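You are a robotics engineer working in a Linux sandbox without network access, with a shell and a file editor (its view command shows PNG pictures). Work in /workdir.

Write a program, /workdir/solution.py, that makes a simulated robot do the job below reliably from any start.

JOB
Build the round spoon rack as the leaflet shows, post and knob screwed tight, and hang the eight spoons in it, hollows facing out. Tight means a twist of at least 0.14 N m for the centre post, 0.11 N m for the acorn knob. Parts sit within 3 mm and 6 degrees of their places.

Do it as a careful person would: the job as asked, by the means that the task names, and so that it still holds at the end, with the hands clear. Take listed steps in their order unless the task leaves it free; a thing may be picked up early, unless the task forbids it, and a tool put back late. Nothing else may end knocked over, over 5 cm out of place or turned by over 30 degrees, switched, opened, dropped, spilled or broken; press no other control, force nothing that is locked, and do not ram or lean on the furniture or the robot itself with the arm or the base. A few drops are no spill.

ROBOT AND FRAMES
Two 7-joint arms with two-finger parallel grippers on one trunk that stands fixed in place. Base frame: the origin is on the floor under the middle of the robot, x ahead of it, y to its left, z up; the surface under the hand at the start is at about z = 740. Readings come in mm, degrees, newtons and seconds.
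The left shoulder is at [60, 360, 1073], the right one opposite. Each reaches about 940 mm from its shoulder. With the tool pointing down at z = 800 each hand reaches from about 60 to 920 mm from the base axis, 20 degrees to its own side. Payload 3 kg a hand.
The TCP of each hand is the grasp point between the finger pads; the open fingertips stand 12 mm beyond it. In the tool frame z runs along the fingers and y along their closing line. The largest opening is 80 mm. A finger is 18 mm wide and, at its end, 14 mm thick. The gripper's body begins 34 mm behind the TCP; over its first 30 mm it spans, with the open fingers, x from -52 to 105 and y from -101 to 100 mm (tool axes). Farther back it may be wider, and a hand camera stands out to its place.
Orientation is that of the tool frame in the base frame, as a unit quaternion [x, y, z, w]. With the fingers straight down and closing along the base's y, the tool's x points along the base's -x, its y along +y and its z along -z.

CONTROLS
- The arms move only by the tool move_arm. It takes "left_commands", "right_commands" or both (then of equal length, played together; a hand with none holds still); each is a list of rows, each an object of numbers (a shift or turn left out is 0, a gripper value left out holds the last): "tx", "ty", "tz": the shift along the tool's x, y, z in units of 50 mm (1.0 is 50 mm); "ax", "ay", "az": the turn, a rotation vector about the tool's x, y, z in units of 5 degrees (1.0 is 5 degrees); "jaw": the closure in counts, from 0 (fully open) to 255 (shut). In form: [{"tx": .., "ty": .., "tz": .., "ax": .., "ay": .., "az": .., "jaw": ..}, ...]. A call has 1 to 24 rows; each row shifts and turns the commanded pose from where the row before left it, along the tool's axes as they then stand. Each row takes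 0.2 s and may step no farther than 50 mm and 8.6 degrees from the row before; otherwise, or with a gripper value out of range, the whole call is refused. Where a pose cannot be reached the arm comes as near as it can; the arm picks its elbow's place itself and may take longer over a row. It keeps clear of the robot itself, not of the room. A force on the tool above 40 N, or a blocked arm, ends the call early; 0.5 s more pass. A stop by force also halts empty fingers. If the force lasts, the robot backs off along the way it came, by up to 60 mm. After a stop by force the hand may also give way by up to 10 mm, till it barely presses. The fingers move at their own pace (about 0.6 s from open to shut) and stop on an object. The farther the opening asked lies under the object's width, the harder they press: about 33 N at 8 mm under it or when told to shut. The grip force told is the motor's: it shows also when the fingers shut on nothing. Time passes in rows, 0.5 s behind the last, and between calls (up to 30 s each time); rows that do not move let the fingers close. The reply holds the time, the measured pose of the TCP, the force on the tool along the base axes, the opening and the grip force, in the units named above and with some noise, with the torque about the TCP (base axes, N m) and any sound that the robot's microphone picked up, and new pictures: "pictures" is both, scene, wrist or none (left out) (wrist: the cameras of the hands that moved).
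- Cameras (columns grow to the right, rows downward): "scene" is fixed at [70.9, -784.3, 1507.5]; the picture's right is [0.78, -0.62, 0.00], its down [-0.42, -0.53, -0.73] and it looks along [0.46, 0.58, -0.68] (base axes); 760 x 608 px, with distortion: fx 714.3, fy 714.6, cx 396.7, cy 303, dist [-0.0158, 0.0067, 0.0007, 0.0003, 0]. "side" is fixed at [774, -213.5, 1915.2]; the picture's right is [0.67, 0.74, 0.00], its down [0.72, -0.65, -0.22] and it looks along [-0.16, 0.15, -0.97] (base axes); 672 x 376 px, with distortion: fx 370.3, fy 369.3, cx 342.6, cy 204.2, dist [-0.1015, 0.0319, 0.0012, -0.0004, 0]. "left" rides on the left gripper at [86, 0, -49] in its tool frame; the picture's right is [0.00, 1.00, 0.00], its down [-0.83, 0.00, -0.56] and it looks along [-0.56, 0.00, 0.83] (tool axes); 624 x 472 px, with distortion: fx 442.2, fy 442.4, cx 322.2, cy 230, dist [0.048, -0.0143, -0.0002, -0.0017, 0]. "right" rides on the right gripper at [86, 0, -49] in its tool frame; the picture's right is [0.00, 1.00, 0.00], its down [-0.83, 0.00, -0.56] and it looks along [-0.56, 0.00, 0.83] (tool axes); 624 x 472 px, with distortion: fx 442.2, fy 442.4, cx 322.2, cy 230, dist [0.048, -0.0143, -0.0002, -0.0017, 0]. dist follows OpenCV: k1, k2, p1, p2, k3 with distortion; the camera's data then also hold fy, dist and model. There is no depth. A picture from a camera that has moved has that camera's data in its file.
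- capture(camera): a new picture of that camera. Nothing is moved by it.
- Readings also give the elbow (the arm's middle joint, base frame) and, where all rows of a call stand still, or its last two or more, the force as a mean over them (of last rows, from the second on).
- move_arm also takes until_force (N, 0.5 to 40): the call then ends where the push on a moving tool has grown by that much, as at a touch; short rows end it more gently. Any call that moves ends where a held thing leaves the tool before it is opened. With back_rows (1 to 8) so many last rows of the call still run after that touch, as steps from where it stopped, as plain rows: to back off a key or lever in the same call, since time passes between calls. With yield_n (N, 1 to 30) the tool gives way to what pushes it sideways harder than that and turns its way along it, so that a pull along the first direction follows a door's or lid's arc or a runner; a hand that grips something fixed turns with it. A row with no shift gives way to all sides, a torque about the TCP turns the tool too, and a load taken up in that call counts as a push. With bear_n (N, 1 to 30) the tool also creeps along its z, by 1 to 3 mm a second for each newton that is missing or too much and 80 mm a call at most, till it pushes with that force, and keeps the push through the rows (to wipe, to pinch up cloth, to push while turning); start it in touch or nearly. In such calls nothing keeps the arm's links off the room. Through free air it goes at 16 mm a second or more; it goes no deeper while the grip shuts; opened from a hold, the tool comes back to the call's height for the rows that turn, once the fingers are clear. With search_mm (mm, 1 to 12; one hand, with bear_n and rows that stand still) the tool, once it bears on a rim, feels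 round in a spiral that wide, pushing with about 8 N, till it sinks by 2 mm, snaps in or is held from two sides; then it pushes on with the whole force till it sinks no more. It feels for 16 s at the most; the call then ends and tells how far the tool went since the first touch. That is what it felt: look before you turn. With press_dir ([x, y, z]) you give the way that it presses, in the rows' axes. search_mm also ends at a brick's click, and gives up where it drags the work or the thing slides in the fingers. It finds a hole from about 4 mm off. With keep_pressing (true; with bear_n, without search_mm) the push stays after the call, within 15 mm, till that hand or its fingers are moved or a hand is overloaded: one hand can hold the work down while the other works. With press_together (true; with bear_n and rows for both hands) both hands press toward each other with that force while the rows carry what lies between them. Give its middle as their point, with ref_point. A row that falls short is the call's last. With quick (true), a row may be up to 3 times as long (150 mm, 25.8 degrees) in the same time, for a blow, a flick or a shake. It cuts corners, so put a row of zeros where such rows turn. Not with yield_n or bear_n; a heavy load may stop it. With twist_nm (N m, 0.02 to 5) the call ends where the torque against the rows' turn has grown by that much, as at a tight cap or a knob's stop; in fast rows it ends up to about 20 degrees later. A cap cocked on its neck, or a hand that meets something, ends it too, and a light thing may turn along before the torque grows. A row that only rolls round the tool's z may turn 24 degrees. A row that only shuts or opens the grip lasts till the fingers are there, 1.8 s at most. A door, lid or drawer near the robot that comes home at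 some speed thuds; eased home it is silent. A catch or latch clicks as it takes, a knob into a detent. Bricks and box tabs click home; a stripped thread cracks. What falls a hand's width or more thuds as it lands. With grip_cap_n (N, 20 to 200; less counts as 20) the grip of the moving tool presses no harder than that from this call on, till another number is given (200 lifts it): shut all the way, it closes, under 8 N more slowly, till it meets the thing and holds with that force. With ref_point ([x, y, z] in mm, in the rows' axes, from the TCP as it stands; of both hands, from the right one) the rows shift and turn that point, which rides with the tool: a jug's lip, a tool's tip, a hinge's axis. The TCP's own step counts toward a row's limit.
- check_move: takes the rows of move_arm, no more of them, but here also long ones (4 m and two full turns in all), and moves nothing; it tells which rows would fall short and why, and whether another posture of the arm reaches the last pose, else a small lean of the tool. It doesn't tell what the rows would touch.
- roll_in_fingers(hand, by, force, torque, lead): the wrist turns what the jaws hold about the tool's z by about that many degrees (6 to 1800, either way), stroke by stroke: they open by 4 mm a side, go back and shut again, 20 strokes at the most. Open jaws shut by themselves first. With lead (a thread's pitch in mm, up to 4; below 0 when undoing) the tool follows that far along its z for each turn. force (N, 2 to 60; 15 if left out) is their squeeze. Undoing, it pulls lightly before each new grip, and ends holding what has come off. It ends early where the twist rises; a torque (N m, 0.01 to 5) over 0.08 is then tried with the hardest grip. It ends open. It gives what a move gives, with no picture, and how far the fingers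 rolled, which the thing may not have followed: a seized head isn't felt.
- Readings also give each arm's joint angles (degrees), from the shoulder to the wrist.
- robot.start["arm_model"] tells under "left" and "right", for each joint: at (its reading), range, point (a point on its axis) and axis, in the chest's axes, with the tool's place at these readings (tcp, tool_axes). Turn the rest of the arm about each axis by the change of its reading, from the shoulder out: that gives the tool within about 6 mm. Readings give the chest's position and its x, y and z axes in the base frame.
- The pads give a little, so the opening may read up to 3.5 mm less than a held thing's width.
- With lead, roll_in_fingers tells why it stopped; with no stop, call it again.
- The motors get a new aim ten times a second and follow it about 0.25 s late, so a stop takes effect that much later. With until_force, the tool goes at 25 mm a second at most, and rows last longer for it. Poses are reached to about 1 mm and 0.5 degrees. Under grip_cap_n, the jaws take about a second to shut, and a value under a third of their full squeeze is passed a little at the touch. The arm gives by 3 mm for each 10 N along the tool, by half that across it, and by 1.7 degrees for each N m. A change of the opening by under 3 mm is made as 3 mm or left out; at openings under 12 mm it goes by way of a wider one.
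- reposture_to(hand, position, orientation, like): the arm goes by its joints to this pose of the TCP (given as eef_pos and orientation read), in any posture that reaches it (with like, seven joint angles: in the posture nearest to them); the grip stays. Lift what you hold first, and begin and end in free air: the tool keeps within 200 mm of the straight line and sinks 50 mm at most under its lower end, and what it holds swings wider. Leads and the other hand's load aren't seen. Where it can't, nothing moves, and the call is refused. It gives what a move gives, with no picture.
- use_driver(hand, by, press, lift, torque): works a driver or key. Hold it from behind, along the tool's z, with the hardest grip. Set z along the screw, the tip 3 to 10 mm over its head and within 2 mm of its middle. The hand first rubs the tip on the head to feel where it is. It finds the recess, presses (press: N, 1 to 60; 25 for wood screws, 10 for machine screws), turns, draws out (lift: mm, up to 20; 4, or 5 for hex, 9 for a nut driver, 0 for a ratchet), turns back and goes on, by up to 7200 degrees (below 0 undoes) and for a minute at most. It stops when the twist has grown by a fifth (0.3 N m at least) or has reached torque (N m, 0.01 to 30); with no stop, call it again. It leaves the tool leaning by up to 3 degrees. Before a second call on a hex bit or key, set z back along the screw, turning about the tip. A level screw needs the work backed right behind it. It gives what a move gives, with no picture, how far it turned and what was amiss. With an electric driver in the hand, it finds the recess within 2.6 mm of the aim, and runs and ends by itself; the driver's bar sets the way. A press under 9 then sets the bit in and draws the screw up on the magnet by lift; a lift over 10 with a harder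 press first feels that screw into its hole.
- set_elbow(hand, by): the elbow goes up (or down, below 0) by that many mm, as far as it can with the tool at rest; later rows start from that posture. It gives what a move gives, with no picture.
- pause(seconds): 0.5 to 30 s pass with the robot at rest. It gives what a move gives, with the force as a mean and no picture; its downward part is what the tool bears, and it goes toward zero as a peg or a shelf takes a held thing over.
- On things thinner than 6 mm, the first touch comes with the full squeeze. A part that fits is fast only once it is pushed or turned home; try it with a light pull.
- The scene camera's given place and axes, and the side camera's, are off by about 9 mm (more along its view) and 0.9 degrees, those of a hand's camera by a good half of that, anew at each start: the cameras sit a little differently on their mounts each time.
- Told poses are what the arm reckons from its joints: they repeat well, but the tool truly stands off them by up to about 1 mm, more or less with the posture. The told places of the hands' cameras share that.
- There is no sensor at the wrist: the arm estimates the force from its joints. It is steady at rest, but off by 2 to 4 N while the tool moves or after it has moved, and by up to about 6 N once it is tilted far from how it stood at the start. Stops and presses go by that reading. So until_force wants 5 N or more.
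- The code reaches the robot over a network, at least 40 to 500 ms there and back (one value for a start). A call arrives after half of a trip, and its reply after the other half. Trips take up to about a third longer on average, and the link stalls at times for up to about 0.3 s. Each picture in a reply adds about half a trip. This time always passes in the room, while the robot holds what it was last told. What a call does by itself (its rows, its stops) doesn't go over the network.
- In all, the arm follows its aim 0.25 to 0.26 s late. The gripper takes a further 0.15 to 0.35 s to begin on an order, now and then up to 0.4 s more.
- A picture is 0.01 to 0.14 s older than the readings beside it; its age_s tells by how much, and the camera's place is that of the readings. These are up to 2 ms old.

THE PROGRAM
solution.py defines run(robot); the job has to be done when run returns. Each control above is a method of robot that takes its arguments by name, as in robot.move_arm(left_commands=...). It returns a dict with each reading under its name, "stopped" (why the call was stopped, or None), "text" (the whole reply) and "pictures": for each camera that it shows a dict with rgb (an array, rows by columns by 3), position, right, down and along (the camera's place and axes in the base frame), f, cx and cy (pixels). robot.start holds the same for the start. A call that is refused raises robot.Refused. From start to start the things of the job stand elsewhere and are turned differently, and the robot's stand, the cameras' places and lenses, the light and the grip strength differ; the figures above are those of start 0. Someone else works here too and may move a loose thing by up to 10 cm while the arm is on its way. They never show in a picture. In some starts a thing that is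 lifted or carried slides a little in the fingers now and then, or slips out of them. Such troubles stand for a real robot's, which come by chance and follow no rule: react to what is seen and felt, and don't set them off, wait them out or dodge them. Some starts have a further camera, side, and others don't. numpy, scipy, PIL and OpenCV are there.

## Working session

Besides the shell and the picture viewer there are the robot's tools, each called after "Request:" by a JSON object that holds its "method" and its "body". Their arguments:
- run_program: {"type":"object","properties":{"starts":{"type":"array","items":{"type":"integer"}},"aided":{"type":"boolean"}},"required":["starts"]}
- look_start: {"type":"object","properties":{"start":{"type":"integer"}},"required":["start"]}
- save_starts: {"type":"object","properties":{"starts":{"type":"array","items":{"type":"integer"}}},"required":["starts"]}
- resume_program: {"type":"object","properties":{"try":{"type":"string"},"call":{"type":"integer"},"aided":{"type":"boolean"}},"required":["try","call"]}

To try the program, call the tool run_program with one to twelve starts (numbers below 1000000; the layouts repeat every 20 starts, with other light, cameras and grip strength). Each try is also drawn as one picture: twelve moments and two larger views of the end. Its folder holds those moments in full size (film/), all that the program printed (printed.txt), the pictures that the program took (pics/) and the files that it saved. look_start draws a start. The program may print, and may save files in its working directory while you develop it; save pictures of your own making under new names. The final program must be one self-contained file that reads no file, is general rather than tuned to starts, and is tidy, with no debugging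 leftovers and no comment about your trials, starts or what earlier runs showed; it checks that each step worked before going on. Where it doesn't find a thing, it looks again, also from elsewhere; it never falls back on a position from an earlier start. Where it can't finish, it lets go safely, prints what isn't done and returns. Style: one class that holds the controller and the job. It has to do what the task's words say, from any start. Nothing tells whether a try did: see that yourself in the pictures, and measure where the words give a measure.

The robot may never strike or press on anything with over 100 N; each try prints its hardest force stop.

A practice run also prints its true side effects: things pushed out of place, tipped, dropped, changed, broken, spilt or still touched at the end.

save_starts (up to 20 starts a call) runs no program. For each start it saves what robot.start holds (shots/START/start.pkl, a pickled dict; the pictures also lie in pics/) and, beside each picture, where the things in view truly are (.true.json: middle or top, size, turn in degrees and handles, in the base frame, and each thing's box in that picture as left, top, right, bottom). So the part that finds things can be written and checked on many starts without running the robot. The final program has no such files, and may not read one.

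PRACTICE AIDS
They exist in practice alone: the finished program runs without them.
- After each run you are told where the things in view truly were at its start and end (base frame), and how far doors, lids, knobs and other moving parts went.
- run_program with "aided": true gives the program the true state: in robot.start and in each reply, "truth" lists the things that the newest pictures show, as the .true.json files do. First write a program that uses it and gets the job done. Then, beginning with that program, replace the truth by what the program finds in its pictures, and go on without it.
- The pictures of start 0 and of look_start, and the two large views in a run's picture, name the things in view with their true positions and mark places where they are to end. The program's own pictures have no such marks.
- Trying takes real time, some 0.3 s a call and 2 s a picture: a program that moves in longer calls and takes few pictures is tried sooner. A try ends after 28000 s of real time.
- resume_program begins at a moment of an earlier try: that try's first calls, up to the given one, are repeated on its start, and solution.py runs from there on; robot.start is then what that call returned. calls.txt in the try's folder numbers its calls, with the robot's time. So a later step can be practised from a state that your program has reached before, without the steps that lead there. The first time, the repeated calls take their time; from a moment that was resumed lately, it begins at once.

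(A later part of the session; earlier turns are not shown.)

```bash
cd /workdir && ls && wc -l src/*.py && cat mk.sh && cat src/x_dev.py src/x3.py
```

```text
__pycache__
ba0.py
bench.py
dry.py
ed.py
endv.py
hov.pkl
hov.py
lay.py
lg.sh
lib1.py
lib2.py
mk.sh
montage.py
o0.txt
o1.txt
off.py
old
pics
pk.py
rect.py
runs
shots
solution.py
src
start0
t.py
t2.py
tools.py
top.txt
v
   28 src/00_head.py
  155 src/10_geom.py
  111 src/15_parts.py
  362 src/20_vision.py
  258 src/30_motion.py
  174 src/40_look.py
  253 src/50_hands.py
  336 src/60_job.py
    8 src/x1.py
   27 src/x2.py
    2 src/x3.py
   19 src/x4.py
   19 src/x5.py
   23 src/x_common.py
   74 src/x_dev.py
   17 src/x_survey.py
 1866 total
#!/bin/sh
cd /workdir/src; cat [0-9]*.py "$@" > ../solution.py; cd ..; python3 -m py_compile solution.py


# ================================================================ dev harness
import pickle, functools, os, time as _time, traceback as _tb
np.set_printoptions(precision=1, suppress=True, linewidth=250)
_LOG = open('log.txt', 'w', buffering=1)
_S = Record(wall={}, t0=_time.time(), calls=0, depth=0, pics=0, b=None)
def _fmt(v):
    if isinstance(v, Record):
        if hasattr(v, 'pieces'): return v.name
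        if hasattr(v, 'picture'): return 'view%s' % v.picture.get('n', '')
        return '{' + ' '.join(f'{k}={_fmt(x)}' for k, x in vars(v).items()) + '}'
    if isinstance(v, np.ndarray):
        if v.shape == (3, 3):
            return f'<x{heading_of(v[:,0]):.1f} z{np.round(v[:,2]*57.3,1).tolist()}>'
        return str(np.round(v, 2 if v.size == 6 else 1).tolist()) if v.size < 10 else f'arr{v.shape}'
    if isinstance(v, (list, tuple)): return '(' + ','.join(_fmt(x) for x in v[:8]) + ('..' if len(v) > 8 else '') + ')'
    if isinstance(v, (float, np.floating)): return f'{v:.2f}'
    if callable(v): return v.__name__
    return str(v)
def log(*a): _LOG.write(f'{_S.calls:4d} ' + ' ' * _S.depth + ' '.join(_fmt(x) for x in a) + '\n')
class _Robot:
    def __init__(s, r): s.r = r; s.start = r.start; s.Refused = r.Refused
    def __getattr__(s, n):
        def call(**k):
            t0 = _time.time()
            try: out = getattr(s.r, n)(**k)
            except s.Refused as e: log('REFUSED', n, str(e)[:150]); raise
            _S.calls += 1; _S.wall[n] = _S.wall.get(n, 0) + _time.time() - t0
            if n == 'capture':
                _S.pics += 1; p = out['pictures'][k['camera']]; p['n'] = _S.calls
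                pickle.dump((k['camera'], {**p, 'rgb': cv2.imencode('.jpg', p['rgb'], [1, 97, cv2.IMWRITE_JPEG_SAMPLING_FACTOR, cv2.IMWRITE_JPEG_SAMPLING_FACTOR_444])[1]}, _S.b.mount[k['camera']] if k['camera'] in HANDS else 0, _S.b.table.get(k['camera'])), open(f'p{_S.calls}.pkl', 'wb'))
                return out
            h = k.get('hand') or ('left' if 'left_commands' in k else 'right')
            snd = [l for l in out['text'].split('\n') if 'sound' in l or 'hear' in l]
            o = {a: b for a, b in k.items() if a not in ('hand', 'position', 'orientation', 'like') and 'commands' not in a}
            _LOG.write(f"{_S.calls:4d} " + ' ' * _S.depth + f". {n[:4]} {h[0]} {out[h+'_eef_pos']} F{out[h+'_contact_force']} Tz{out[h+'_wrist_torque'][2]} w{out[h+'_width']} q{np.round(out[h+'_joint angles']).astype(int).tolist()} t{out['time']} {o or ''} {'STOP '+out['stopped'][:110] if out['stopped'] else ''} {snd or ''}\n")
            return out
        return call
def _wrap(f, name, method=True):
    @functools.wraps(f)
    def g(*a, **k):
        args = a[1:] if method else a
        if method and name in CHECKPOINTS:
            st = {n: v for n, v in vars(a[0]).items() if n not in ('robot', 'now', 'arm')}
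            st['built'] = [(s.name, p) for s, p in st['built']]
            st['held'] = {h: v and {**vars(v), 'shape': v.shape.name} for h, v in st['held'].items()}
            pickle.dump(st, open(f'ck{_S.calls}.pkl', 'wb'))
            log('wall', round(_time.time() - _S.t0), 'cpu', round(_time.process_time()), {a: round(b) for a, b in _S.wall.items()})
        if method: log('>', name, *args, *[f'{n}={_fmt(v)}' for n, v in k.items()])
        _S.depth += 1
        try: out = f(*a, **k)
        except Trouble as e: _S.depth -= 1; log('!', name, type(e).__name__, e); raise
        _S.depth -= 1
        if out is not None: log('<', name, *([] if method else args[:1]), '=', out)
        return out
    return g
CHECKPOINTS = ('attempt',)
_QUIET = 'mounted open_seats near_slots steps_left roll see_rack twist spot loose_parts hemmed_in empty_hands grips tool_for takes table_edge free_spots pose posture width force send move keep_aim check_hold shift jaws solids carried clearance rate route travel picture look read_views reach park aim_camera sweep __init__'.split()
for _n, _f in list(vars(RackBuilder).items()):
    if callable(_f) and _n not in _QUIET: setattr(RackBuilder, _n, _wrap(_f, _n))
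for _n in ('calibrate',): globals()[_n] = _wrap(globals()[_n], _n, False)
def builder(robot, resume=None):
    b = _S.b = RackBuilder(_Robot(robot))
    if resume:
        st = pickle.load(open(f'/workdir/runs/{resume[0]}/ck{resume[1]}.pkl', 'rb')); K = {s.name: s for s in KINDS}
        st['built'] = [(K[n], p) for n, p in st['built']]
        st['held'] = {h: v and Record(**{**v, 'shape': K[v['shape']]}) for h, v in st['held'].items()}
        vars(b).update(st); _S.calls = resume[1]
    return b
def steps(b, n):
    for _ in range(n):
        if b.steps_left(): b.attempt(b.steps_left()[0][1])
    b.attempt(lambda: None)
def run(robot):
    builder(robot).do_job()
```

```bash
cd /workdir && cat src/00_head.py src/10_geom.py src/15_parts.py
```

```text
"""Builds the round spoon rack with two arms and hangs its eight spoons."""
from contextlib import suppress
from itertools import product
from types import SimpleNamespace as Record

import cv2
import numpy as np
from scipy import ndimage
from scipy.spatial import cKDTree
from scipy.spatial.distance import cdist
from scipy.spatial.transform import Rotation

# Lengths are in mm, angles in degrees, forces in N. A pose is a pair: position, matrix of axes.
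X, Y, Z = np.eye(3)
LEFT, RIGHT = HANDS = "left", "right"
OTHER = {LEFT: RIGHT, RIGHT: LEFT}
TABLE = 740.0
WORKSPACE, EXTENT = np.array([580.0, -30.0, TABLE]), (380, 770)

# The hand camera in the tool frame, and the lean of the tool at which it looks straight down.
LENS = np.array([86.0, 0.0, -49.0])
PLUMB = 34.2
STIFFNESS = 1.7
JOINT_COST = np.array([3, 3, 2, 2, 1, 1, 0.5])
# How far from its limits each joint should stay, and how far the elbow may swing out.
JOINT_MARGIN = np.array([25, 25, 25, 10, 25, 25, 25])
ELBOW_SWING = 65.0
LOAD_PLAY = [1, 0.7, 1.5, 1, 3, 2]


# ---------------------------------------------------------------- geometry and the arms

def turn(axis, degrees):
    return Rotation.from_rotvec(np.multiply.outer(degrees, axis), degrees=True).as_matrix()


def unit(vector):
    return vector / np.linalg.norm(vector, axis=-1, keepdims=True)


def length(vector):
    return np.linalg.norm(vector, axis=-1)


def toward(heading):
    return turn(Z, heading)[..., 0]


def heading_of(vector):
    return np.degrees(np.arctan2(vector[..., 1], vector[..., 0]))


def wrapped(angle, period=360.0):
    return (angle + period / 2) % period - period / 2


def ring(radius, count, first=0.0):
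    return radius * toward(first + np.arange(count) * 360.0 / count)


def placed(points, pose):
    return points @ pose[1].T + pose[0]


def chained(frame, pose):
    return placed(pose[0], frame), frame[1] @ pose[1]


def relative(frame, pose):
    return (pose[0] - frame[0]) @ frame[1], frame[1].T @ pose[1]


def tilt_of(axes):
    return np.degrees(np.arccos(np.clip(axes[2, 2], -1, 1)))


def facing(heading, lean=0.0):
    """Tool axes with the fingers down and the camera looking toward the heading.

    A lean of PLUMB points the camera straight down, one of -90 the fingers along the heading.
    """
    return turn(Z, heading) @ turn(Y, lean) @ np.diag([-1.0, 1.0, -1.0])


def viewpoint(target, distance, heading, lean):
    """The tool pose at which the hand camera has the target in the middle of its picture."""
    axes = facing(heading, lean)
    return target - axes @ (LENS + distance * turn(Y, -PLUMB) @ Z), axes


def rows_of(steps):
    """Rows for steps (shift, turn) in the tool frame, cut to tenths so that no rounding error piles up."""
    steps = np.diff(np.round(np.cumsum(steps, 0), 1), axis=0, prepend=0) / [50, 50, 50, 5, 5, 5]
    return [dict(zip(("tx", "ty", "tz", "ax", "ay", "az"), step)) for step in steps.tolist()]


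def read_arm(start, hand):
    """The arm's joints in the base frame, with balls (link, centre, radius) that cover it."""
    model = start["arm_model"][hand]
    chest, frame = np.array(start["chest position"]), np.array(start["chest axes"])
    point, axis = np.array(model["point"]) @ frame + chest, unit(np.array(model["axis"]) @ frame)
    tcp = np.array(model["tcp"]) @ frame + chest
    tool = Rotation.from_matrix((np.array(model["tool_axes"]) @ frame).T).as_matrix()
    fore = axis[4] * np.sign(axis[4] @ (point[4] - point[3]))
    balls = [(2, point[1] + share * (point[2] - point[1]), 70) for share in (0.5, 0.75, 1)]
    balls += [(4, point[4] - back * fore, 62) for back in (384, 320, 260, 200)]
    for side in (-1, 1):
        balls.append((2, point[3] + side * 45 * axis[3], 65))
        balls += [(4, point[4] - back * fore + side * out * axis[5], radius)
                  for back, out, radius in ((150, 45, 55), (80, 72, 50), (0, 72, 58))]
    balls.append((5, point[4], 55))
    balls += [(5, tcp - back * tool[:, 2], 50) for back in (190, 240)]
    across = np.linspace(-82, 82, 9)
    hand_balls = [(0, y, -55, 22) for y in across] + [(x, y, -78, 22) for x in (-10, 10) for y in across]
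    hand_balls += [(0, 0, -130, 48), (0, -62, -128, 32), (0, 62, -128, 32), (-36, 0, -58, 22), (-36, 0, -80, 22),
                   (93, 0, -59, 21), (68, 0, -80, 12), (46, 0, -97, 12)]
    balls += [(6, tcp + tool @ ball[:3], ball[3]) for ball in hand_balls]
    link, centre, radius = map(np.array, zip(*balls))
    low, high = np.array(model["range"]).T
    return Record(at=np.array(model["at"]), low=low, high=high, point=point, axis=axis, tcp=tcp, tool=tool,
                  link=link, centre=centre, radius=radius)


def link_moves(arm, postures):
    """How each of the seven links is turned and shifted in each posture, against the model."""
    axes, shift, moves = np.eye(3), np.zeros(3), []
    for joint in range(7):
        step = turn(arm.axis[joint], postures[:, joint] - arm.at[joint])
        shift = shift + (axes @ (arm.point[joint] - step @ arm.point[joint])[..., None])[..., 0]
        axes = axes @ step
        moves.append((axes, shift))
    return (np.stack(part, 1) for part in zip(*moves))


def tool_poses(arm, postures):
    axes, shift = link_moves(arm, postures)
    return axes[:, 6] @ arm.tcp + shift[:, 6], axes[:, 6] @ arm.tool


def body_balls(arm, postures, extra=()):
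    """Centres (posture, ball, xyz) and radii of the arm's balls and of more in the tool frame."""
    extra = np.reshape(extra, (-1, 4))
    link = np.r_[arm.link, np.full(len(extra), 6)]
    centre = np.r_[arm.centre, arm.tcp + extra[:, :3] @ arm.tool.T]
    axes, shift = link_moves(arm, postures)
    return (axes[:, link] @ centre[..., None])[..., 0] + shift[:, link], np.r_[arm.radius, extra[:, 3]]


def solve_postures(arm, positions, orientations, postures, steps, ease=0.0):
    """Damped least squares from the given postures; ease draws the joints off their limits."""
    middle, half = (arm.low + arm.high) / 2, (arm.high - arm.low) / 2
    for step in range(steps + 1):
        axes, shift = link_moves(arm, postures)
        tcp = axes[:, 6] @ arm.tcp + shift[:, 6]
        twist = Rotation.from_matrix(orientations @ (axes[:, 6] @ arm.tool).swapaxes(1, 2)).as_rotvec()
        error = np.c_[(positions - tcp) / 300, twist]
        if step == steps:
            return postures, 300 * length(error)
        joints = (axes @ arm.axis[..., None])[..., 0]
        levers = tcp[:, None] - (axes @ arm.point[..., None])[..., 0] - shift
        gain = np.concatenate([np.cross(joints, levers) / 300, joints], 2)
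        inverse = gain @ np.linalg.inv(gain.swapaxes(1, 2) @ gain + 1e-3 * np.eye(6))
        change = inverse @ error[..., None]
        if ease and step < steps - 6:
            used = (postures - middle) / half
            wish = -ease * (3 * used ** 7 * [1, 1, 1, 0.1, 1, 1, 1] + 0.15 * used * [1, 0, 1, 0, 1, 0, 0])[..., None]
            change += wish - inverse @ (gain.swapaxes(1, 2) @ wish)
        change *= np.minimum(1, 0.4 / (np.abs(change).max(1, keepdims=True) + 1e-9))
        postures = np.clip(postures + np.degrees(change[..., 0]), arm.low, arm.high)


def box(centre, half, axes=np.eye(3), rounding=0.0):
    return Record(centre=np.array(centre, float), half=np.array(half, float), axes=axes, rounding=rounding)


def drum(place, radius, bottom, top):
    return box([place[0], place[1], (bottom + top) / 2], [0, 0, (top - bottom) / 2], rounding=radius)


def distance_to(solid, points):
    beyond = np.abs((points - solid.centre) @ solid.axes) - solid.half
    around = length(np.maximum(beyond[..., :2], 0)) - solid.rounding
    return np.hypot(np.maximum(around, 0), np.maximum(beyond[..., 2], 0))


# ---------------------------------------------------------------- the parts, each with z along its axis

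def turned(*profile):
    """Convex pieces of a turned part from (height, radius) pairs."""
    rings = [ring(radius, 48 if radius > 20 else 24) + height * Z for height, radius in profile]
    return [np.r_[low, high] for low, high in zip(rings, rings[1:])]


def brick(xs, ys, zs):
    return np.array(list(product(xs, ys, zs)), float)


def standing(headings=(0,)):
    return [(TABLE, turn(Z, heading)) for heading in headings]


def lying(height, headings=(0,), dip=0.0, roll=0.0):
    return [(TABLE + height, turn(Z, heading) @ turn(Y, 90 + dip) @ turn(Z, roll)) for heading in headings]


def part(name, pieces, shade, rests, bulk=(), count=1, marks=(), mark=None, upper=None, lower=None, step=1):
    """A kind of part.

    rests are the ways in which it may lie on the table, and bulk the cylinders (from, to, radius) that
    cover it. marks are small spots of another hue; mark gives the way the hue differs and their radius.
    upper and lower tell where (place on its axis, width) it is held when upright and when lying.
    It fits its place again after each turn by step.
    """
    points = np.concatenate(pieces)
    spread = length(points[:, :2])
    return Record(name=name, pieces=pieces, shade=shade, rests=rests, bulk=bulk, count=count,
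                  marks=np.reshape(marks, (-1, 3)), mark=mark, upper=upper, lower=lower, step=step,
                  middle=np.average(points, 0, spread ** 2), radius=spread.max(), height=points[:, 2].max())


TRAY = 17.5
NAIL, DIAMOND = (-1, 2.2), (1, 2.1)
HALF_SPINDLE = [(0, 2.5), (1.5, 3.5), (10, 3.5), (10, 6.6), (13, 6.6), (15.5, 4.8), (18, 5.9), (21.5, 4.4), (29, 6.4),
                (34, 4.8), (36.8, 6.9)]
BOWL = np.concatenate([ring(1, 32) @ np.array([[0, 18, 0], [0, 0, 27.5], [0, 0, 0]]) * size + [depth, 0, 128.5]
                       for depth, size in ((3, 1), (0, 0.96), (-4, 0.78), (-7, 0.4))])

FOOT = part("foot", turned((0, 65), (8, 65), (14, 50), (26, 21), (36, 11), (68, 17.5), (98, 10), (111, 9), (120, 22),
                           (125, 22), (125, 3.9), (157, 3.9), (159, 2.7)),
            "solid", [standing()], [(0, 30, 65), (30, 159, 22)])
WHEEL = part("wheel", turned((0, 96), (12, 96)), "red", [standing()], [(0, 12, 98), (12, 26, 18)],
             marks=np.r_[ring(32, 16), ring(66, 16), ring(82, 8, 22.5)] + 12 * Z, mark=NAIL, upper=(26, 36))
CROWN = part("crown", turned((0, 61), (10, 61)), "red", [standing()], [(0, 10, 63), (10, 22, 18)],
             marks=ring(32, 16) + 10 * Z, mark=NAIL, upper=(23.8, 36), step=45)
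POST = part("post", turned((0, 14), (10, 14), (15, 10.8), (21, 13), (27, 10.8), (32, 14), (42, 14),
                           (42, 3.7), (69, 3.7), (72, 2.2)),
            "wood", [lying(14, range(0, 360, 10)), standing()], [(0, 72, 14)], upper=(43, 28), lower=(6, 28))
KNOB = part("knob", turned((0, 14), (14, 14), (17.5, 8.5), (23, 11.3), (27, 12), (31, 10.3), (40, 2)),
            "wood", [lying(16, range(0, 360, 15), dip=8), standing()], [(0, 40, 14)], upper=(16, 28), lower=(3, 28))
SPINDLE = part("spindle", turned(*HALF_SPINDLE, *[(76 - z, r) for z, r in HALF_SPINDLE[::-1]]),
               "pale", [lying(6.5, range(-120, 60, 6))], [(0, 76, 6.5)], 8, upper=(66, 13), lower=(18, 13))
# A spoon's origin is the end of its handle, and its hollow faces along x.
SPOON = part("spoon", [brick((-2.7, 2.7), (-5.4, 5.4), (0.8, 102)), brick((-4.2, 4.2), (-8.8, 8.8), (92, 97)), BOWL],
             "pale", [lying(TRAY, range(0, 360, 5), roll=180)], [(0, 100, 7), (105, 156, 18)], 8,
             [(3, 0, z) for z in (26, 38, 50, 62)], DIAMOND, upper=(133.5, 36), lower=(70, 11), step=360)
# The ways (height of the origin, axes) in which a spoon lies on a tray or on the table, with its hollow up or
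# down, and a spindle on the table or on the block.
BEDS = {"spoon": lying(TRAY, roll=180) + lying(2.7, dip=-2.7, roll=180) + lying(3.5), "spindle": lying(6.5) + lying(22.5)}
# Further places (on the axis, width) by which a lying part can be drawn out of a narrow spot.
HOLDS = {"spoon": [(15, 11), (128, 36)], "spindle": [(38, 13), (58, 13)], "post": [(36, 28)], "knob": []}
BLOCK = part("block", [brick((-82, 82), (-40, 40), (0, 16))], "wood", [standing(range(0, 180, 6))], [(0, 16, 42)])
LEAFLET_EDGE = part("leaflet", [brick((0, 40), (-213, 213), (0, 1))], "solid", [standing(range(-40, 41, 3))])

# The nails that show once the crown is on.
CAGE = part("cage", WHEEL.pieces, "red", [], marks=np.r_[CROWN.marks + 68 * Z, WHEEL.marks[16:]], mark=NAIL)

KINDS = WHEEL, CROWN, FOOT, BLOCK, SPOON, POST, KNOB, SPINDLE

BLOCK_HOLES = brick((-63, -21, 21, 63), (-22, 22), (6,))
WHEEL_HEIGHT, STUD_LENGTH = 125.0, 34.0
# How far from the rack's axis a thing has to lie for a hand to get down to it beside the wheel.
HAND_ROOM = 205.0
TENON, HANDLE, THREAD = 10.0, 92.0, 8.0
# The pitch of each thread and the angle through which it runs to its stop.
THREADS = {"post": (2.0, 1440.0), "knob": (1.25, 2160.0)}
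FIRST_STROKE, TWIST = 260.0, 15.0
# Where the parts belong, in the frame of the wheel on its foot.
SEATS = {"foot": [(-WHEEL_HEIGHT * Z, np.eye(3))], "wheel": [(0 * Z, np.eye(3))], "post": [(26 * Z, np.eye(3))],
         "crown": [(68 * Z, np.eye(3))], "knob": [(90 * Z, np.eye(3))],
         "spindle": [(spoke + (12 - TENON) * Z, np.eye(3)) for spoke in ring(50, 8, 22.5)],
         "spoon": [(spoke + (12 - HANDLE) * Z, turn(Z, heading_of(spoke))) for spoke in ring(82, 8)]}
# Where a spoon may be brought before it goes over its slot, in the frame of its seat, best first.
GATES = np.array([[45, 0, HANDLE + 40], [0, 0, HANDLE + 70], [45, 0, HANDLE + 20]])
# The spots around a measured place at which a part is tried, in turn.
TRIALS = np.r_[np.zeros((2, 3)), ring(1.3, 2), ring(1.3, 2, 90), ring(2.0, 4, 45)]


def solids_of(shape, pose):
    return [box(placed((low + high) / 2 * Z, pose), [45 * (shape is BLOCK), 0, (high - low) / 2], pose[1], radius)
            for low, high, radius in shape.bulk]


def balls_of(shape, pose):
    return [(*placed(spoke + z * Z, pose), min(radius, 18)) for low, high, radius in shape.bulk
            for z in np.linspace(low + 6, high - 6, 1 + int((high - low) / 18))
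            for spoke in (ring(radius - 18, 16) if radius > 18 else np.zeros((1, 3)))]


def is_upright(pose):
    return pose[1][2, 2] > 0.8


def bearing(pose):
    return heading_of(pose[1][:, 0 if is_upright(pose) else 2])
```

```bash
cd /workdir && cat src/20_vision.py
```

```text
# ---------------------------------------------------------------- pictures

def ramp(value, low, high):
    return np.clip((value - low) / (high - low), 0, 1)


def table_colour(pictures):
    """The colour of the table top: the bluest large area of the pictures."""
    colours = np.concatenate([cv2.blur(p["rgb"], (5, 5))[::6, ::6].reshape(-1, 3) for p in pictures]) + 4.0
    blueness = colours[:, 2] / colours[:, 0]
    return np.median(colours[blueness > np.percentile(blueness, 60)], 0)


def place_camera(picture, mount):
    """The camera of a picture; mount (shift and turn in its own axes) corrects the told place."""
    axes = Rotation.from_matrix(np.array([picture["right"], picture["down"], picture["along"]]).T).as_matrix()
    matrix = np.array([[picture["f"], 0, picture["cx"]], [0, picture["fy"], picture["cy"]], [0, 0, 1]])
    return Record(picture=picture, matrix=matrix, dist=np.array(picture["dist"], float),
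                  position=picture["position"] + axes @ mount[:3], axes=axes @ turn(mount[3:], 1))


def read_view(picture, mount, table):
    """A camera with its picture's colours, taken against the table's, down to the fingertips."""
    view = place_camera(picture, mount)
    told = place_camera(picture, np.zeros(6))
    tool = told.axes @ np.array([Y, -X, Z]) @ turn(Y, PLUMB)
    rows = int(project(view, told.position + tool @ ([9, 0, 12] - LENS))[1]) - 6
    colour = ((cv2.GaussianBlur(picture["rgb"].astype(np.float32), (0, 0), 0.8) + 4) / table)[:rows]
    bare = colour[..., 0] < 1.17 * colour[..., 2]
    if bare.mean() > 0.15:
        colour /= np.median(colour[bare][::7], 0)
    red, green, blue = np.log(colour).transpose(2, 0, 1)
    wood, hue = ramp(red - blue, 0.5, 0.7), red - 2 * green + blue
    view.colour = colour.astype(np.float32)
    view.shades = {name: shade.astype(np.float32) for name, shade in dict(
        wood=wood, red=wood * ramp(hue, 0.02, 0.1), pale=wood * ramp(hue, 0.15, 0.05) * ramp(red, -0.15, 0.15),
        table=ramp(red - blue, 0.3, 0.15), solid=ramp(red - blue, 0.15, 0.3)).items()}
    return view


def project(view, points):
    local = (points - view.position) @ view.axes
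    x, y = np.moveaxis(local[..., :2] / np.maximum(local[..., 2:], 1), -1, 0)
    k1, k2, p1, p2, _ = view.dist
    r2 = np.minimum(x * x + y * y, 2)
    swell = 1 + k1 * r2 + k2 * r2 * r2
    bent = np.stack([x * swell + 2 * p1 * x * y + p2 * (r2 + 2 * x * x),
                     y * swell + 2 * p2 * x * y + p1 * (r2 + 2 * y * y)], -1)
    return bent * np.diag(view.matrix)[:2] + view.matrix[:2, 2]


def on_level(view, pixels, height):
    """Where the rays through pixels meet a level plane."""
    if not len(pixels):
        return np.zeros((0, 3))
    flat = cv2.undistortPoints(np.array(pixels, float).reshape(-1, 1, 2), view.matrix, view.dist)[:, 0]
    rays = np.c_[flat, np.ones(len(flat))] @ view.axes.T
    return view.position + rays * ((height - view.position[2]) / rays[:, 2:])


def pixels_per_mm(view, points):
    return view.matrix[0, 0] / np.maximum((points - view.position) @ view.axes[:, 2], 30)


def in_sight(view, pixels, margin=3):
    return np.all((pixels >= margin) & (pixels < np.array(view.colour.shape[1::-1]) - margin), -1)


def sample(image, pixels):
    grid = np.float32(pixels).reshape(len(pixels), -1, 2)
    values = cv2.remap(image, grid, None, cv2.INTER_LINEAR, borderMode=cv2.BORDER_REPLICATE)
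    return values.reshape(pixels.shape[:-1] + image.shape[2:])


def disc(radius):
    return cv2.getStructuringElement(cv2.MORPH_ELLIPSE, (2 * int(radius) + 1,) * 2)


# ---------------------------------------------------------------- finding parts

def level_maps(views, height, middle, reach, cell):
    """The shades as on a level plane, each cell from the view that sees it most steeply."""
    steps = [np.arange(-extent, extent + cell, cell) for extent in np.broadcast_to(reach, 2)]
    places = np.stack(np.broadcast_arrays(middle[0] + steps[0][:, None], middle[1] + steps[1], height), -1)
    slant = np.full(places.shape[:2], 1.5)
    maps = {name: np.zeros(slant.shape, np.float32) for name in views[0].shades}
    for view in views:
        pixels = project(view, places)
        own = length((places - view.position)[..., :2]) / abs(view.position[2] - height)
        better = in_sight(view, pixels) & (own < slant)
        slant[better] = own[better]
        for name, shade in view.shades.items():
            maps[name][better] = sample(shade, pixels)[better]
    return places, maps


def candidates(shape, views, rests, middle, reach, taken=()):
    """Poses around the middle, outside the taken solids, in which the part's shape from above matches the views."""
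    cell = 2.0 if shape.radius < 20 else 3.0
    level = placed(shape.middle, (rests[0][0] * Z, rests[0][1]))[2]
    size = int(max(length(((piece - shape.middle) @ rests[0][1].T)[:, :2]).max() for piece in shape.pieces) / cell) + 6
    places, maps = level_maps(views, level, middle, np.add(reach, size * cell), cell)
    own = maps[shape.shade]
    around = maps["table"] + 0.6 * np.maximum(1 - maps["table"] - own, 0)
    places, found = places[size:-size, size:-size], []
    best, chosen = np.zeros(places.shape[:2]), np.zeros(places.shape[:2], int)
    for number, (_, axes) in enumerate(rests):
        inside = np.zeros((2 * size + 1,) * 2, np.uint8)
        for piece in shape.pieces:
            corners = np.int32(16 * (((piece - shape.middle) @ axes.T)[:, 1::-1] / cell + size))
            cv2.fillConvexPoly(inside, cv2.convexHull(corners), 1, shift=4)
        band = cv2.dilate(inside, disc(3)) - inside
        inside -= cv2.erode(inside, disc(8))
        score = sum(cv2.matchTemplate(shade, np.float32(mask / mask.sum()), cv2.TM_CCORR)
                    for shade, mask in ((own, inside), (around, band))) - 1
        chosen[score > best] = number
        best = np.maximum(best, score)
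    for solid, above in product(taken, (0, 10)):
        best[distance_to(solid, places + above * Z) < (14 if shape is SPINDLE else 3)] = 0
    while best.max() > 0.25 and len(found) < shape.count + 6:
        peak = np.unravel_index(best.argmax(), best.shape)
        axes = rests[chosen[peak]][1]
        found.append((places[peak] - axes @ shape.middle, axes))
        best[length(places - places[peak]) < min(2 * shape.radius, 100) + 4] = 0
    return found


def spots(view, mark, scale):
    """Pixels of the spots that look like a mark at so many pixels a mm."""
    sign, radius = mark[0], mark[1] * scale
    colour = cv2.GaussianBlur(view.colour, (0, 0), max(0.4, radius / 5))
    hue = sign * (colour @ np.float32([1, -2, 1])) / cv2.GaussianBlur(colour.mean(2), (0, 0), 2 * radius)
    lift = cv2.morphologyEx(hue, cv2.MORPH_TOPHAT, disc(1.7 * radius + 1))
    peak = cv2.dilate(lift, disc(2 * radius))
    mask = ndimage.binary_fill_holes((lift > 0.45 * peak) & (peak > 0.2))
    _, _, stats, centres = cv2.connectedComponentsWithStats(np.uint8(mask))
    wide, high, area = stats[:, 2:].T
    fitting = (area > 0.6 * radius ** 2) & (area < 9 * radius ** 2) & (area > 0.42 * wide * high)
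    return centres[fitting & in_sight(view, centres, 1.3 * radius)]


def nail_pattern(shape, view, height, near, within):
    """The level pose of a wheel that most of the nails in a view agree on, or None."""
    level = shape.marks[shape.marks[:, 2] == shape.marks[0, 2]]
    top = np.r_[near[:2], height + level[0, 2]]
    seen = on_level(view, spots(view, shape.mark, pixels_per_mm(view, top)), top[2])[:, :2]
    best = 5, None
    for heading in np.arange(0, 45, 1.5):
        votes = (seen[:, None] - (level @ turn(Z, heading).T)[:, :2]).reshape(-1, 2)
        votes = votes[length(votes - near[:2]) < within]
        if len(votes):
            backing = cKDTree(votes).query_ball_point(votes, 2.2, return_length=True)
            if backing.max() > best[0]:
                best = backing.max(), (np.r_[votes[backing.argmax()], height], turn(Z, heading))
    return best[1]


def mark_ties(shape, pose, view, gate):
    """Marks of the part, and the pixels of spots within the gate (mm) of where they should show."""
    points = placed(shape.marks, pose)
    pixels, scale = project(view, points), pixels_per_mm(view, points)
    shown = in_sight(view, pixels, 4) & ((view.position - points) @ pose[1][:, 2 if shape.mark is NAIL else 0] > 0)
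    seen = spots(view, shape.mark, np.median(scale[shown])) if shown.any() else []
    if not len(seen):
        return np.zeros((0, 3)), np.zeros((0, 2))
    gaps = cdist(pixels, seen)
    tied = shown & (gaps.min(1) < gate * scale + 0.5) & (gaps.argmin(0)[gaps.argmin(1)] == np.arange(len(pixels)))
    return shape.marks[tied], seen[gaps.argmin(1)[tied]]


def outline(shape, pose, view):
    """Points of the part that lie on its outline in a view, with their pixels and outward normals."""
    found, walls = [], []
    for piece in shape.pieces:
        pixels = project(view, placed(piece, pose))
        order = cv2.convexHull(np.float32(pixels), returnPoints=False)[:, 0]
        sides = np.roll(pixels[order], -1, 0) - pixels[order]
        normals = sides[:, ::-1] * [1, -1] / (length(sides)[:, None] + 1e-9)
        walls.append((normals, (normals * pixels[order]).sum(1)))
        ends = np.r_[0, np.cumsum(length(sides))]
        side, share = np.divmod(np.interp(np.arange(1, min(ends[-1], 6000), 3), ends, np.arange(len(ends))), 1)
        side, share = side.astype(int), share[:, None]
        found.append(np.c_[piece[order[side]] * (1 - share) + piece[np.roll(order, -1)[side]] * share, normals[side]])
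    points, normals = np.hsplit(np.concatenate(found), [3])
    pixels = project(view, placed(points, pose))
    keep = in_sight(view, pixels, 5)
    for wall, offset in walls:
        keep &= ((pixels + normals) @ wall.T > offset).any(1)
    return points[keep], pixels[keep], normals[keep]


def edge_ties(shape, pose, view, gate):
    """Outline points with their normals and the pixel of the part's edge within the gate (mm) of each."""
    points, pixels, normals = outline(shape, pose, view)
    if not len(points):
        return points, normals, pixels, np.zeros(0)
    reach = max(2.5, gate * np.median(pixels_per_mm(view, placed(points, pose))))
    steps = np.arange(-reach - 2, reach + 2.1, 0.5)
    across = pixels[:, None] + normals[:, None] * steps[:, None]
    colour, shade = sample(view.colour, across), sample(view.shades[shape.shade], across)
    if shape.shade == "wood":
        shade = (shade + sample(view.shades["solid"], across)) / 2
    change = (colour[:, 5:-3] - colour[:, 3:-5]) / colour.mean((1, 2), keepdims=True)
    change = length(change - 0.7 * change.mean(2, keepdims=True))
    # A spindle may stand before its block, which has nearly the same shade.
    beyond = (2 if shape is SPINDLE else 1.2) - shade[:, 8:]
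    likely = change * (0.2 + shade[:, :-8]) * beyond / (1 + (steps[4:-4] / reach) ** 2)
    best = steps[4:-4][likely.argmax(1)]
    weight = (change * (np.abs(steps[4:-4] - best[:, None]) < 1.6)) ** 2 + 1e-12
    offset = (weight * steps[4:-4]).sum(1) / weight.sum(1)
    return points, normals, pixels + normals * offset[:, None], ramp(likely.max(1), 0.01, 0.05)


def adjust(misses, change, scale, trust=1.0):
    """Robust least squares for unknowns that are each expected within about 1 of zero."""
    for _ in range(4):
        miss = misses(change)
        gain = (np.array([misses(change + step) for step in 1e-3 * np.eye(len(change))]) - miss) * 1e3
        weighed = gain * trust / (1 + (miss / scale) ** 2)
        change = change - np.linalg.solve(weighed @ gain.T + 0.2 * np.eye(len(change)), weighed @ miss + 0.2 * change)
    return change


def nudged(pose, change, frame):
    """The pose after a shift along the frame's axes and a turn about them."""
    swing = turn(frame[1] @ change[3:], 1)
    return frame[0] + frame[1] @ change[:3] + swing @ (pose[0] - frame[0]), swing @ pose[1]


def fit(shape, pose, views, play, frame=None, gate=4.0):
    """Moves a pose till the part's marks and outline lie on those in the views.

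    play tells how far it may be off, as shifts and turns in the frame. Gives the pose, the number
    of marks that were met and the share of the outline that was.
    """
    def misses(change):
        at = nudged(pose, change * play, frame)
        return np.concatenate(
            [(project(view, placed(points, at)) - pixels).ravel() for view, points, pixels in marks] +
            [((project(view, placed(points, at)) - pixels) * normals).sum(1)
             for view, points, normals, pixels, _ in lines])

    frame, change = frame or (placed(shape.middle, pose), np.eye(3)), np.zeros(6)
    for width in (gate, gate / 2, min(gate / 2, 1.5), 1.0):
        now = nudged(pose, change * play, frame)
        marks = [(view, *mark_ties(shape, now, view, width)) for view in views]
        lines = [(view, *edge_ties(shape, now, view, width)) for view in views if shape.mark is not NAIL]
        count = 2 * sum(len(tie[1]) for tie in marks)
        sure = np.concatenate([line[4] for line in lines] + [[]])
        scale = np.mean([pixels_per_mm(view, placed(shape.middle, now)) for view in views])
        trust = np.r_[np.ones(count), sure * 25 * len(views) / (len(sure) + 50)]
        change = adjust(misses, change, 0.5 + 0.25 * width * scale, trust)
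    miss = np.abs(misses(change))
    return Record(pose=nudged(pose, change * play, frame), marks=(length(miss[:count].reshape(-1, 2)) < 2).sum(),
                  outline=(sure * (miss[count:] < 0.8 + 0.3 * scale)).sum() / (len(sure) + 5))


def worth(match):
    return match.outline + match.marks / 10


def convincing(shape, match, nails=6):
    """Whether a fit shows the part; pale parts that lie flat are easily taken for each other."""
    if shape.mark is NAIL:
        return match.marks >= nails
    return match.outline > (0.45 if shape.shade != "pale" or is_upright(match.pose) else 0.68 if shape is SPOON else 0.75)


def hole_darkness(shape, pose, view):
    """How much less red a wheel is at the places of its holes than between them."""
    spokes = ring(50, 16, 22.5)[:, None] + ring(1.5, 6) + shape.marks[0, 2] * Z
    red = sample(view.colour[..., 0], project(view, placed(spokes, pose))).mean(1)
    return 1 - np.median(red[::2]) / np.median(red[1::2])


def match_lying(shape, pose, view, slack):
    """Fits a spoon or spindle in each of the ways in which it may rest, or else freely, as one that lies across things."""
    def judged(guess, play, rank):
        match = fit(shape, guess, [view], play, gate=5)
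        match.worth = worth(match) - 0.2 * (close and shape is SPOON and guess[1][2, 0] > 0) - rank / 25
        return match

    along, matches = 0.64 * shape.height, []
    point = placed(along * Z, pose)
    close = pixels_per_mm(view, point) > 1.5
    for rank, (height, axes) in enumerate(BEDS[shape.name]):
        axes = turn(Z, bearing(pose)) @ axes
        level = height + along * axes[2, 2]
        place = np.r_[point[:2], level] if close else on_level(view, project(view, point), level)[0]
        matches.append(judged((place - along * axes[:, 2], axes), [6, 6, slack, slack / 4, slack / 4, 5], rank * (1 if close else 3)))
    best = max(matches, key=lambda match: match.worth)
    if 0.3 < best.outline < (0.8 if close else 0.75):
        matches += [judged(guess, [6, 6, 8, 5, 5, 5], 4) for guess in (best.pose, pose)]
    return max(matches, key=lambda match: match.worth)


def match_on_table(shape, pose, view, slack=0.0):
    """Fits a part that rests on the table near a pose; slack is how far the camera may be off."""
    if shape.name in BEDS and not is_upright(pose):
        return match_lying(shape, pose, view, slack)
    if shape.mark is NAIL:
        pose = nail_pattern(shape, view, pose[0][2], pose[0], 25) or pose
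        matches = [fit(shape, (pose[0], pose[1] @ turn(Z, half)), [view], [3, 3, slack, 0, 0, 3]) for half in (0, 22.5)]
        return max(matches, key=lambda match: match.marks + 3 * hole_darkness(shape, match.pose, view))
    return fit(shape, pose, [view], [6, 6, slack, 0, 0, 10 * (shape is BLOCK or not is_upright(pose))], gate=6)


def match_nearby(shape, pose, view):
    """The best fit of a part that may lie some mm off the pose."""
    matches = []
    for shift in np.r_[[0 * Z], ring(8, 6)]:
        matches.append(match_on_table(shape, (pose[0] + shift, pose[1]), view))
        if shape.mark is NAIL or worth(matches[-1]) > 0.75 + len(shape.marks) / 10:
            break
    return max(matches, key=worth)


def match_in_views(shape, pose, views, slack):
    """Fits a part in the view that has it nearest to its middle, or in the next if that goes badly."""
    ends, matches = placed(np.outer((0, shape.height), Z), pose), []
    for view in sorted(views, key=lambda view: np.abs(2 * project(view, ends) / view.colour.shape[1::-1] - 1).max())[:2]:
        matches.append(match_on_table(shape, pose, view, slack))
        if matches[-1].outline > 0.85 or matches[-1].marks > 20:
            break
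    return max(matches, key=worth)


def recognise(shape, poses, views, slack=0.0):
    """Of guessed poses on the table, those that the views bear out, made exact, best first."""
    found = []
    for match in sorted((match_in_views(shape, pose, views, slack) for pose in poses), key=worth, reverse=True):
        gaps = [length(placed(shape.middle, match.pose) - placed(shape.middle, other)) for other in found]
        if convincing(shape, match) and min(gaps, default=np.inf) > 1.6 * shape.radius:
            found.append(match.pose)
    return found


def alike(shape, pose, other):
    """A wheel's pose turned by whole steps till it is most like the other."""
    steps = np.round(heading_of((pose[1].T @ other[1])[:, 0]) / 45) if shape.mark is NAIL else 0
    return pose[0], pose[1] @ turn(Z, 45 * steps)


def calibrate(shape, poses, sightings, play):
    """The camera's mount from pictures of marks. A sighting is a view and the poses as they seem in it."""
    ties = [(view.picture, number, *mark_ties(shape, pose, view, 1.5))
            for view, seeming in sightings for number, pose in enumerate(seeming) if pose]
    plays = np.array([[5, 5, 12, 1, 1, 1]] + [play] * len(poses))

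    def misses(change):
        mount, *nudges = change.reshape(-1, 6) * plays
        moved = [nudged(pose, nudge, (placed(shape.middle, pose), np.eye(3))) for pose, nudge in zip(poses, nudges)]
        return np.concatenate([(project(place_camera(picture, mount), placed(points, moved[number])) - pixels).ravel()
                               for picture, number, points, pixels in ties] + [[0]])

    change = np.zeros(plays.size)
    for scale in (30, 4, 1):
        change = adjust(misses, change, scale)
    miss = np.abs(misses(change))
    return Record(mount=change[:6] * plays[0], met=(miss < 1.5).sum() // 2, share=(miss < 1.5).mean())
```

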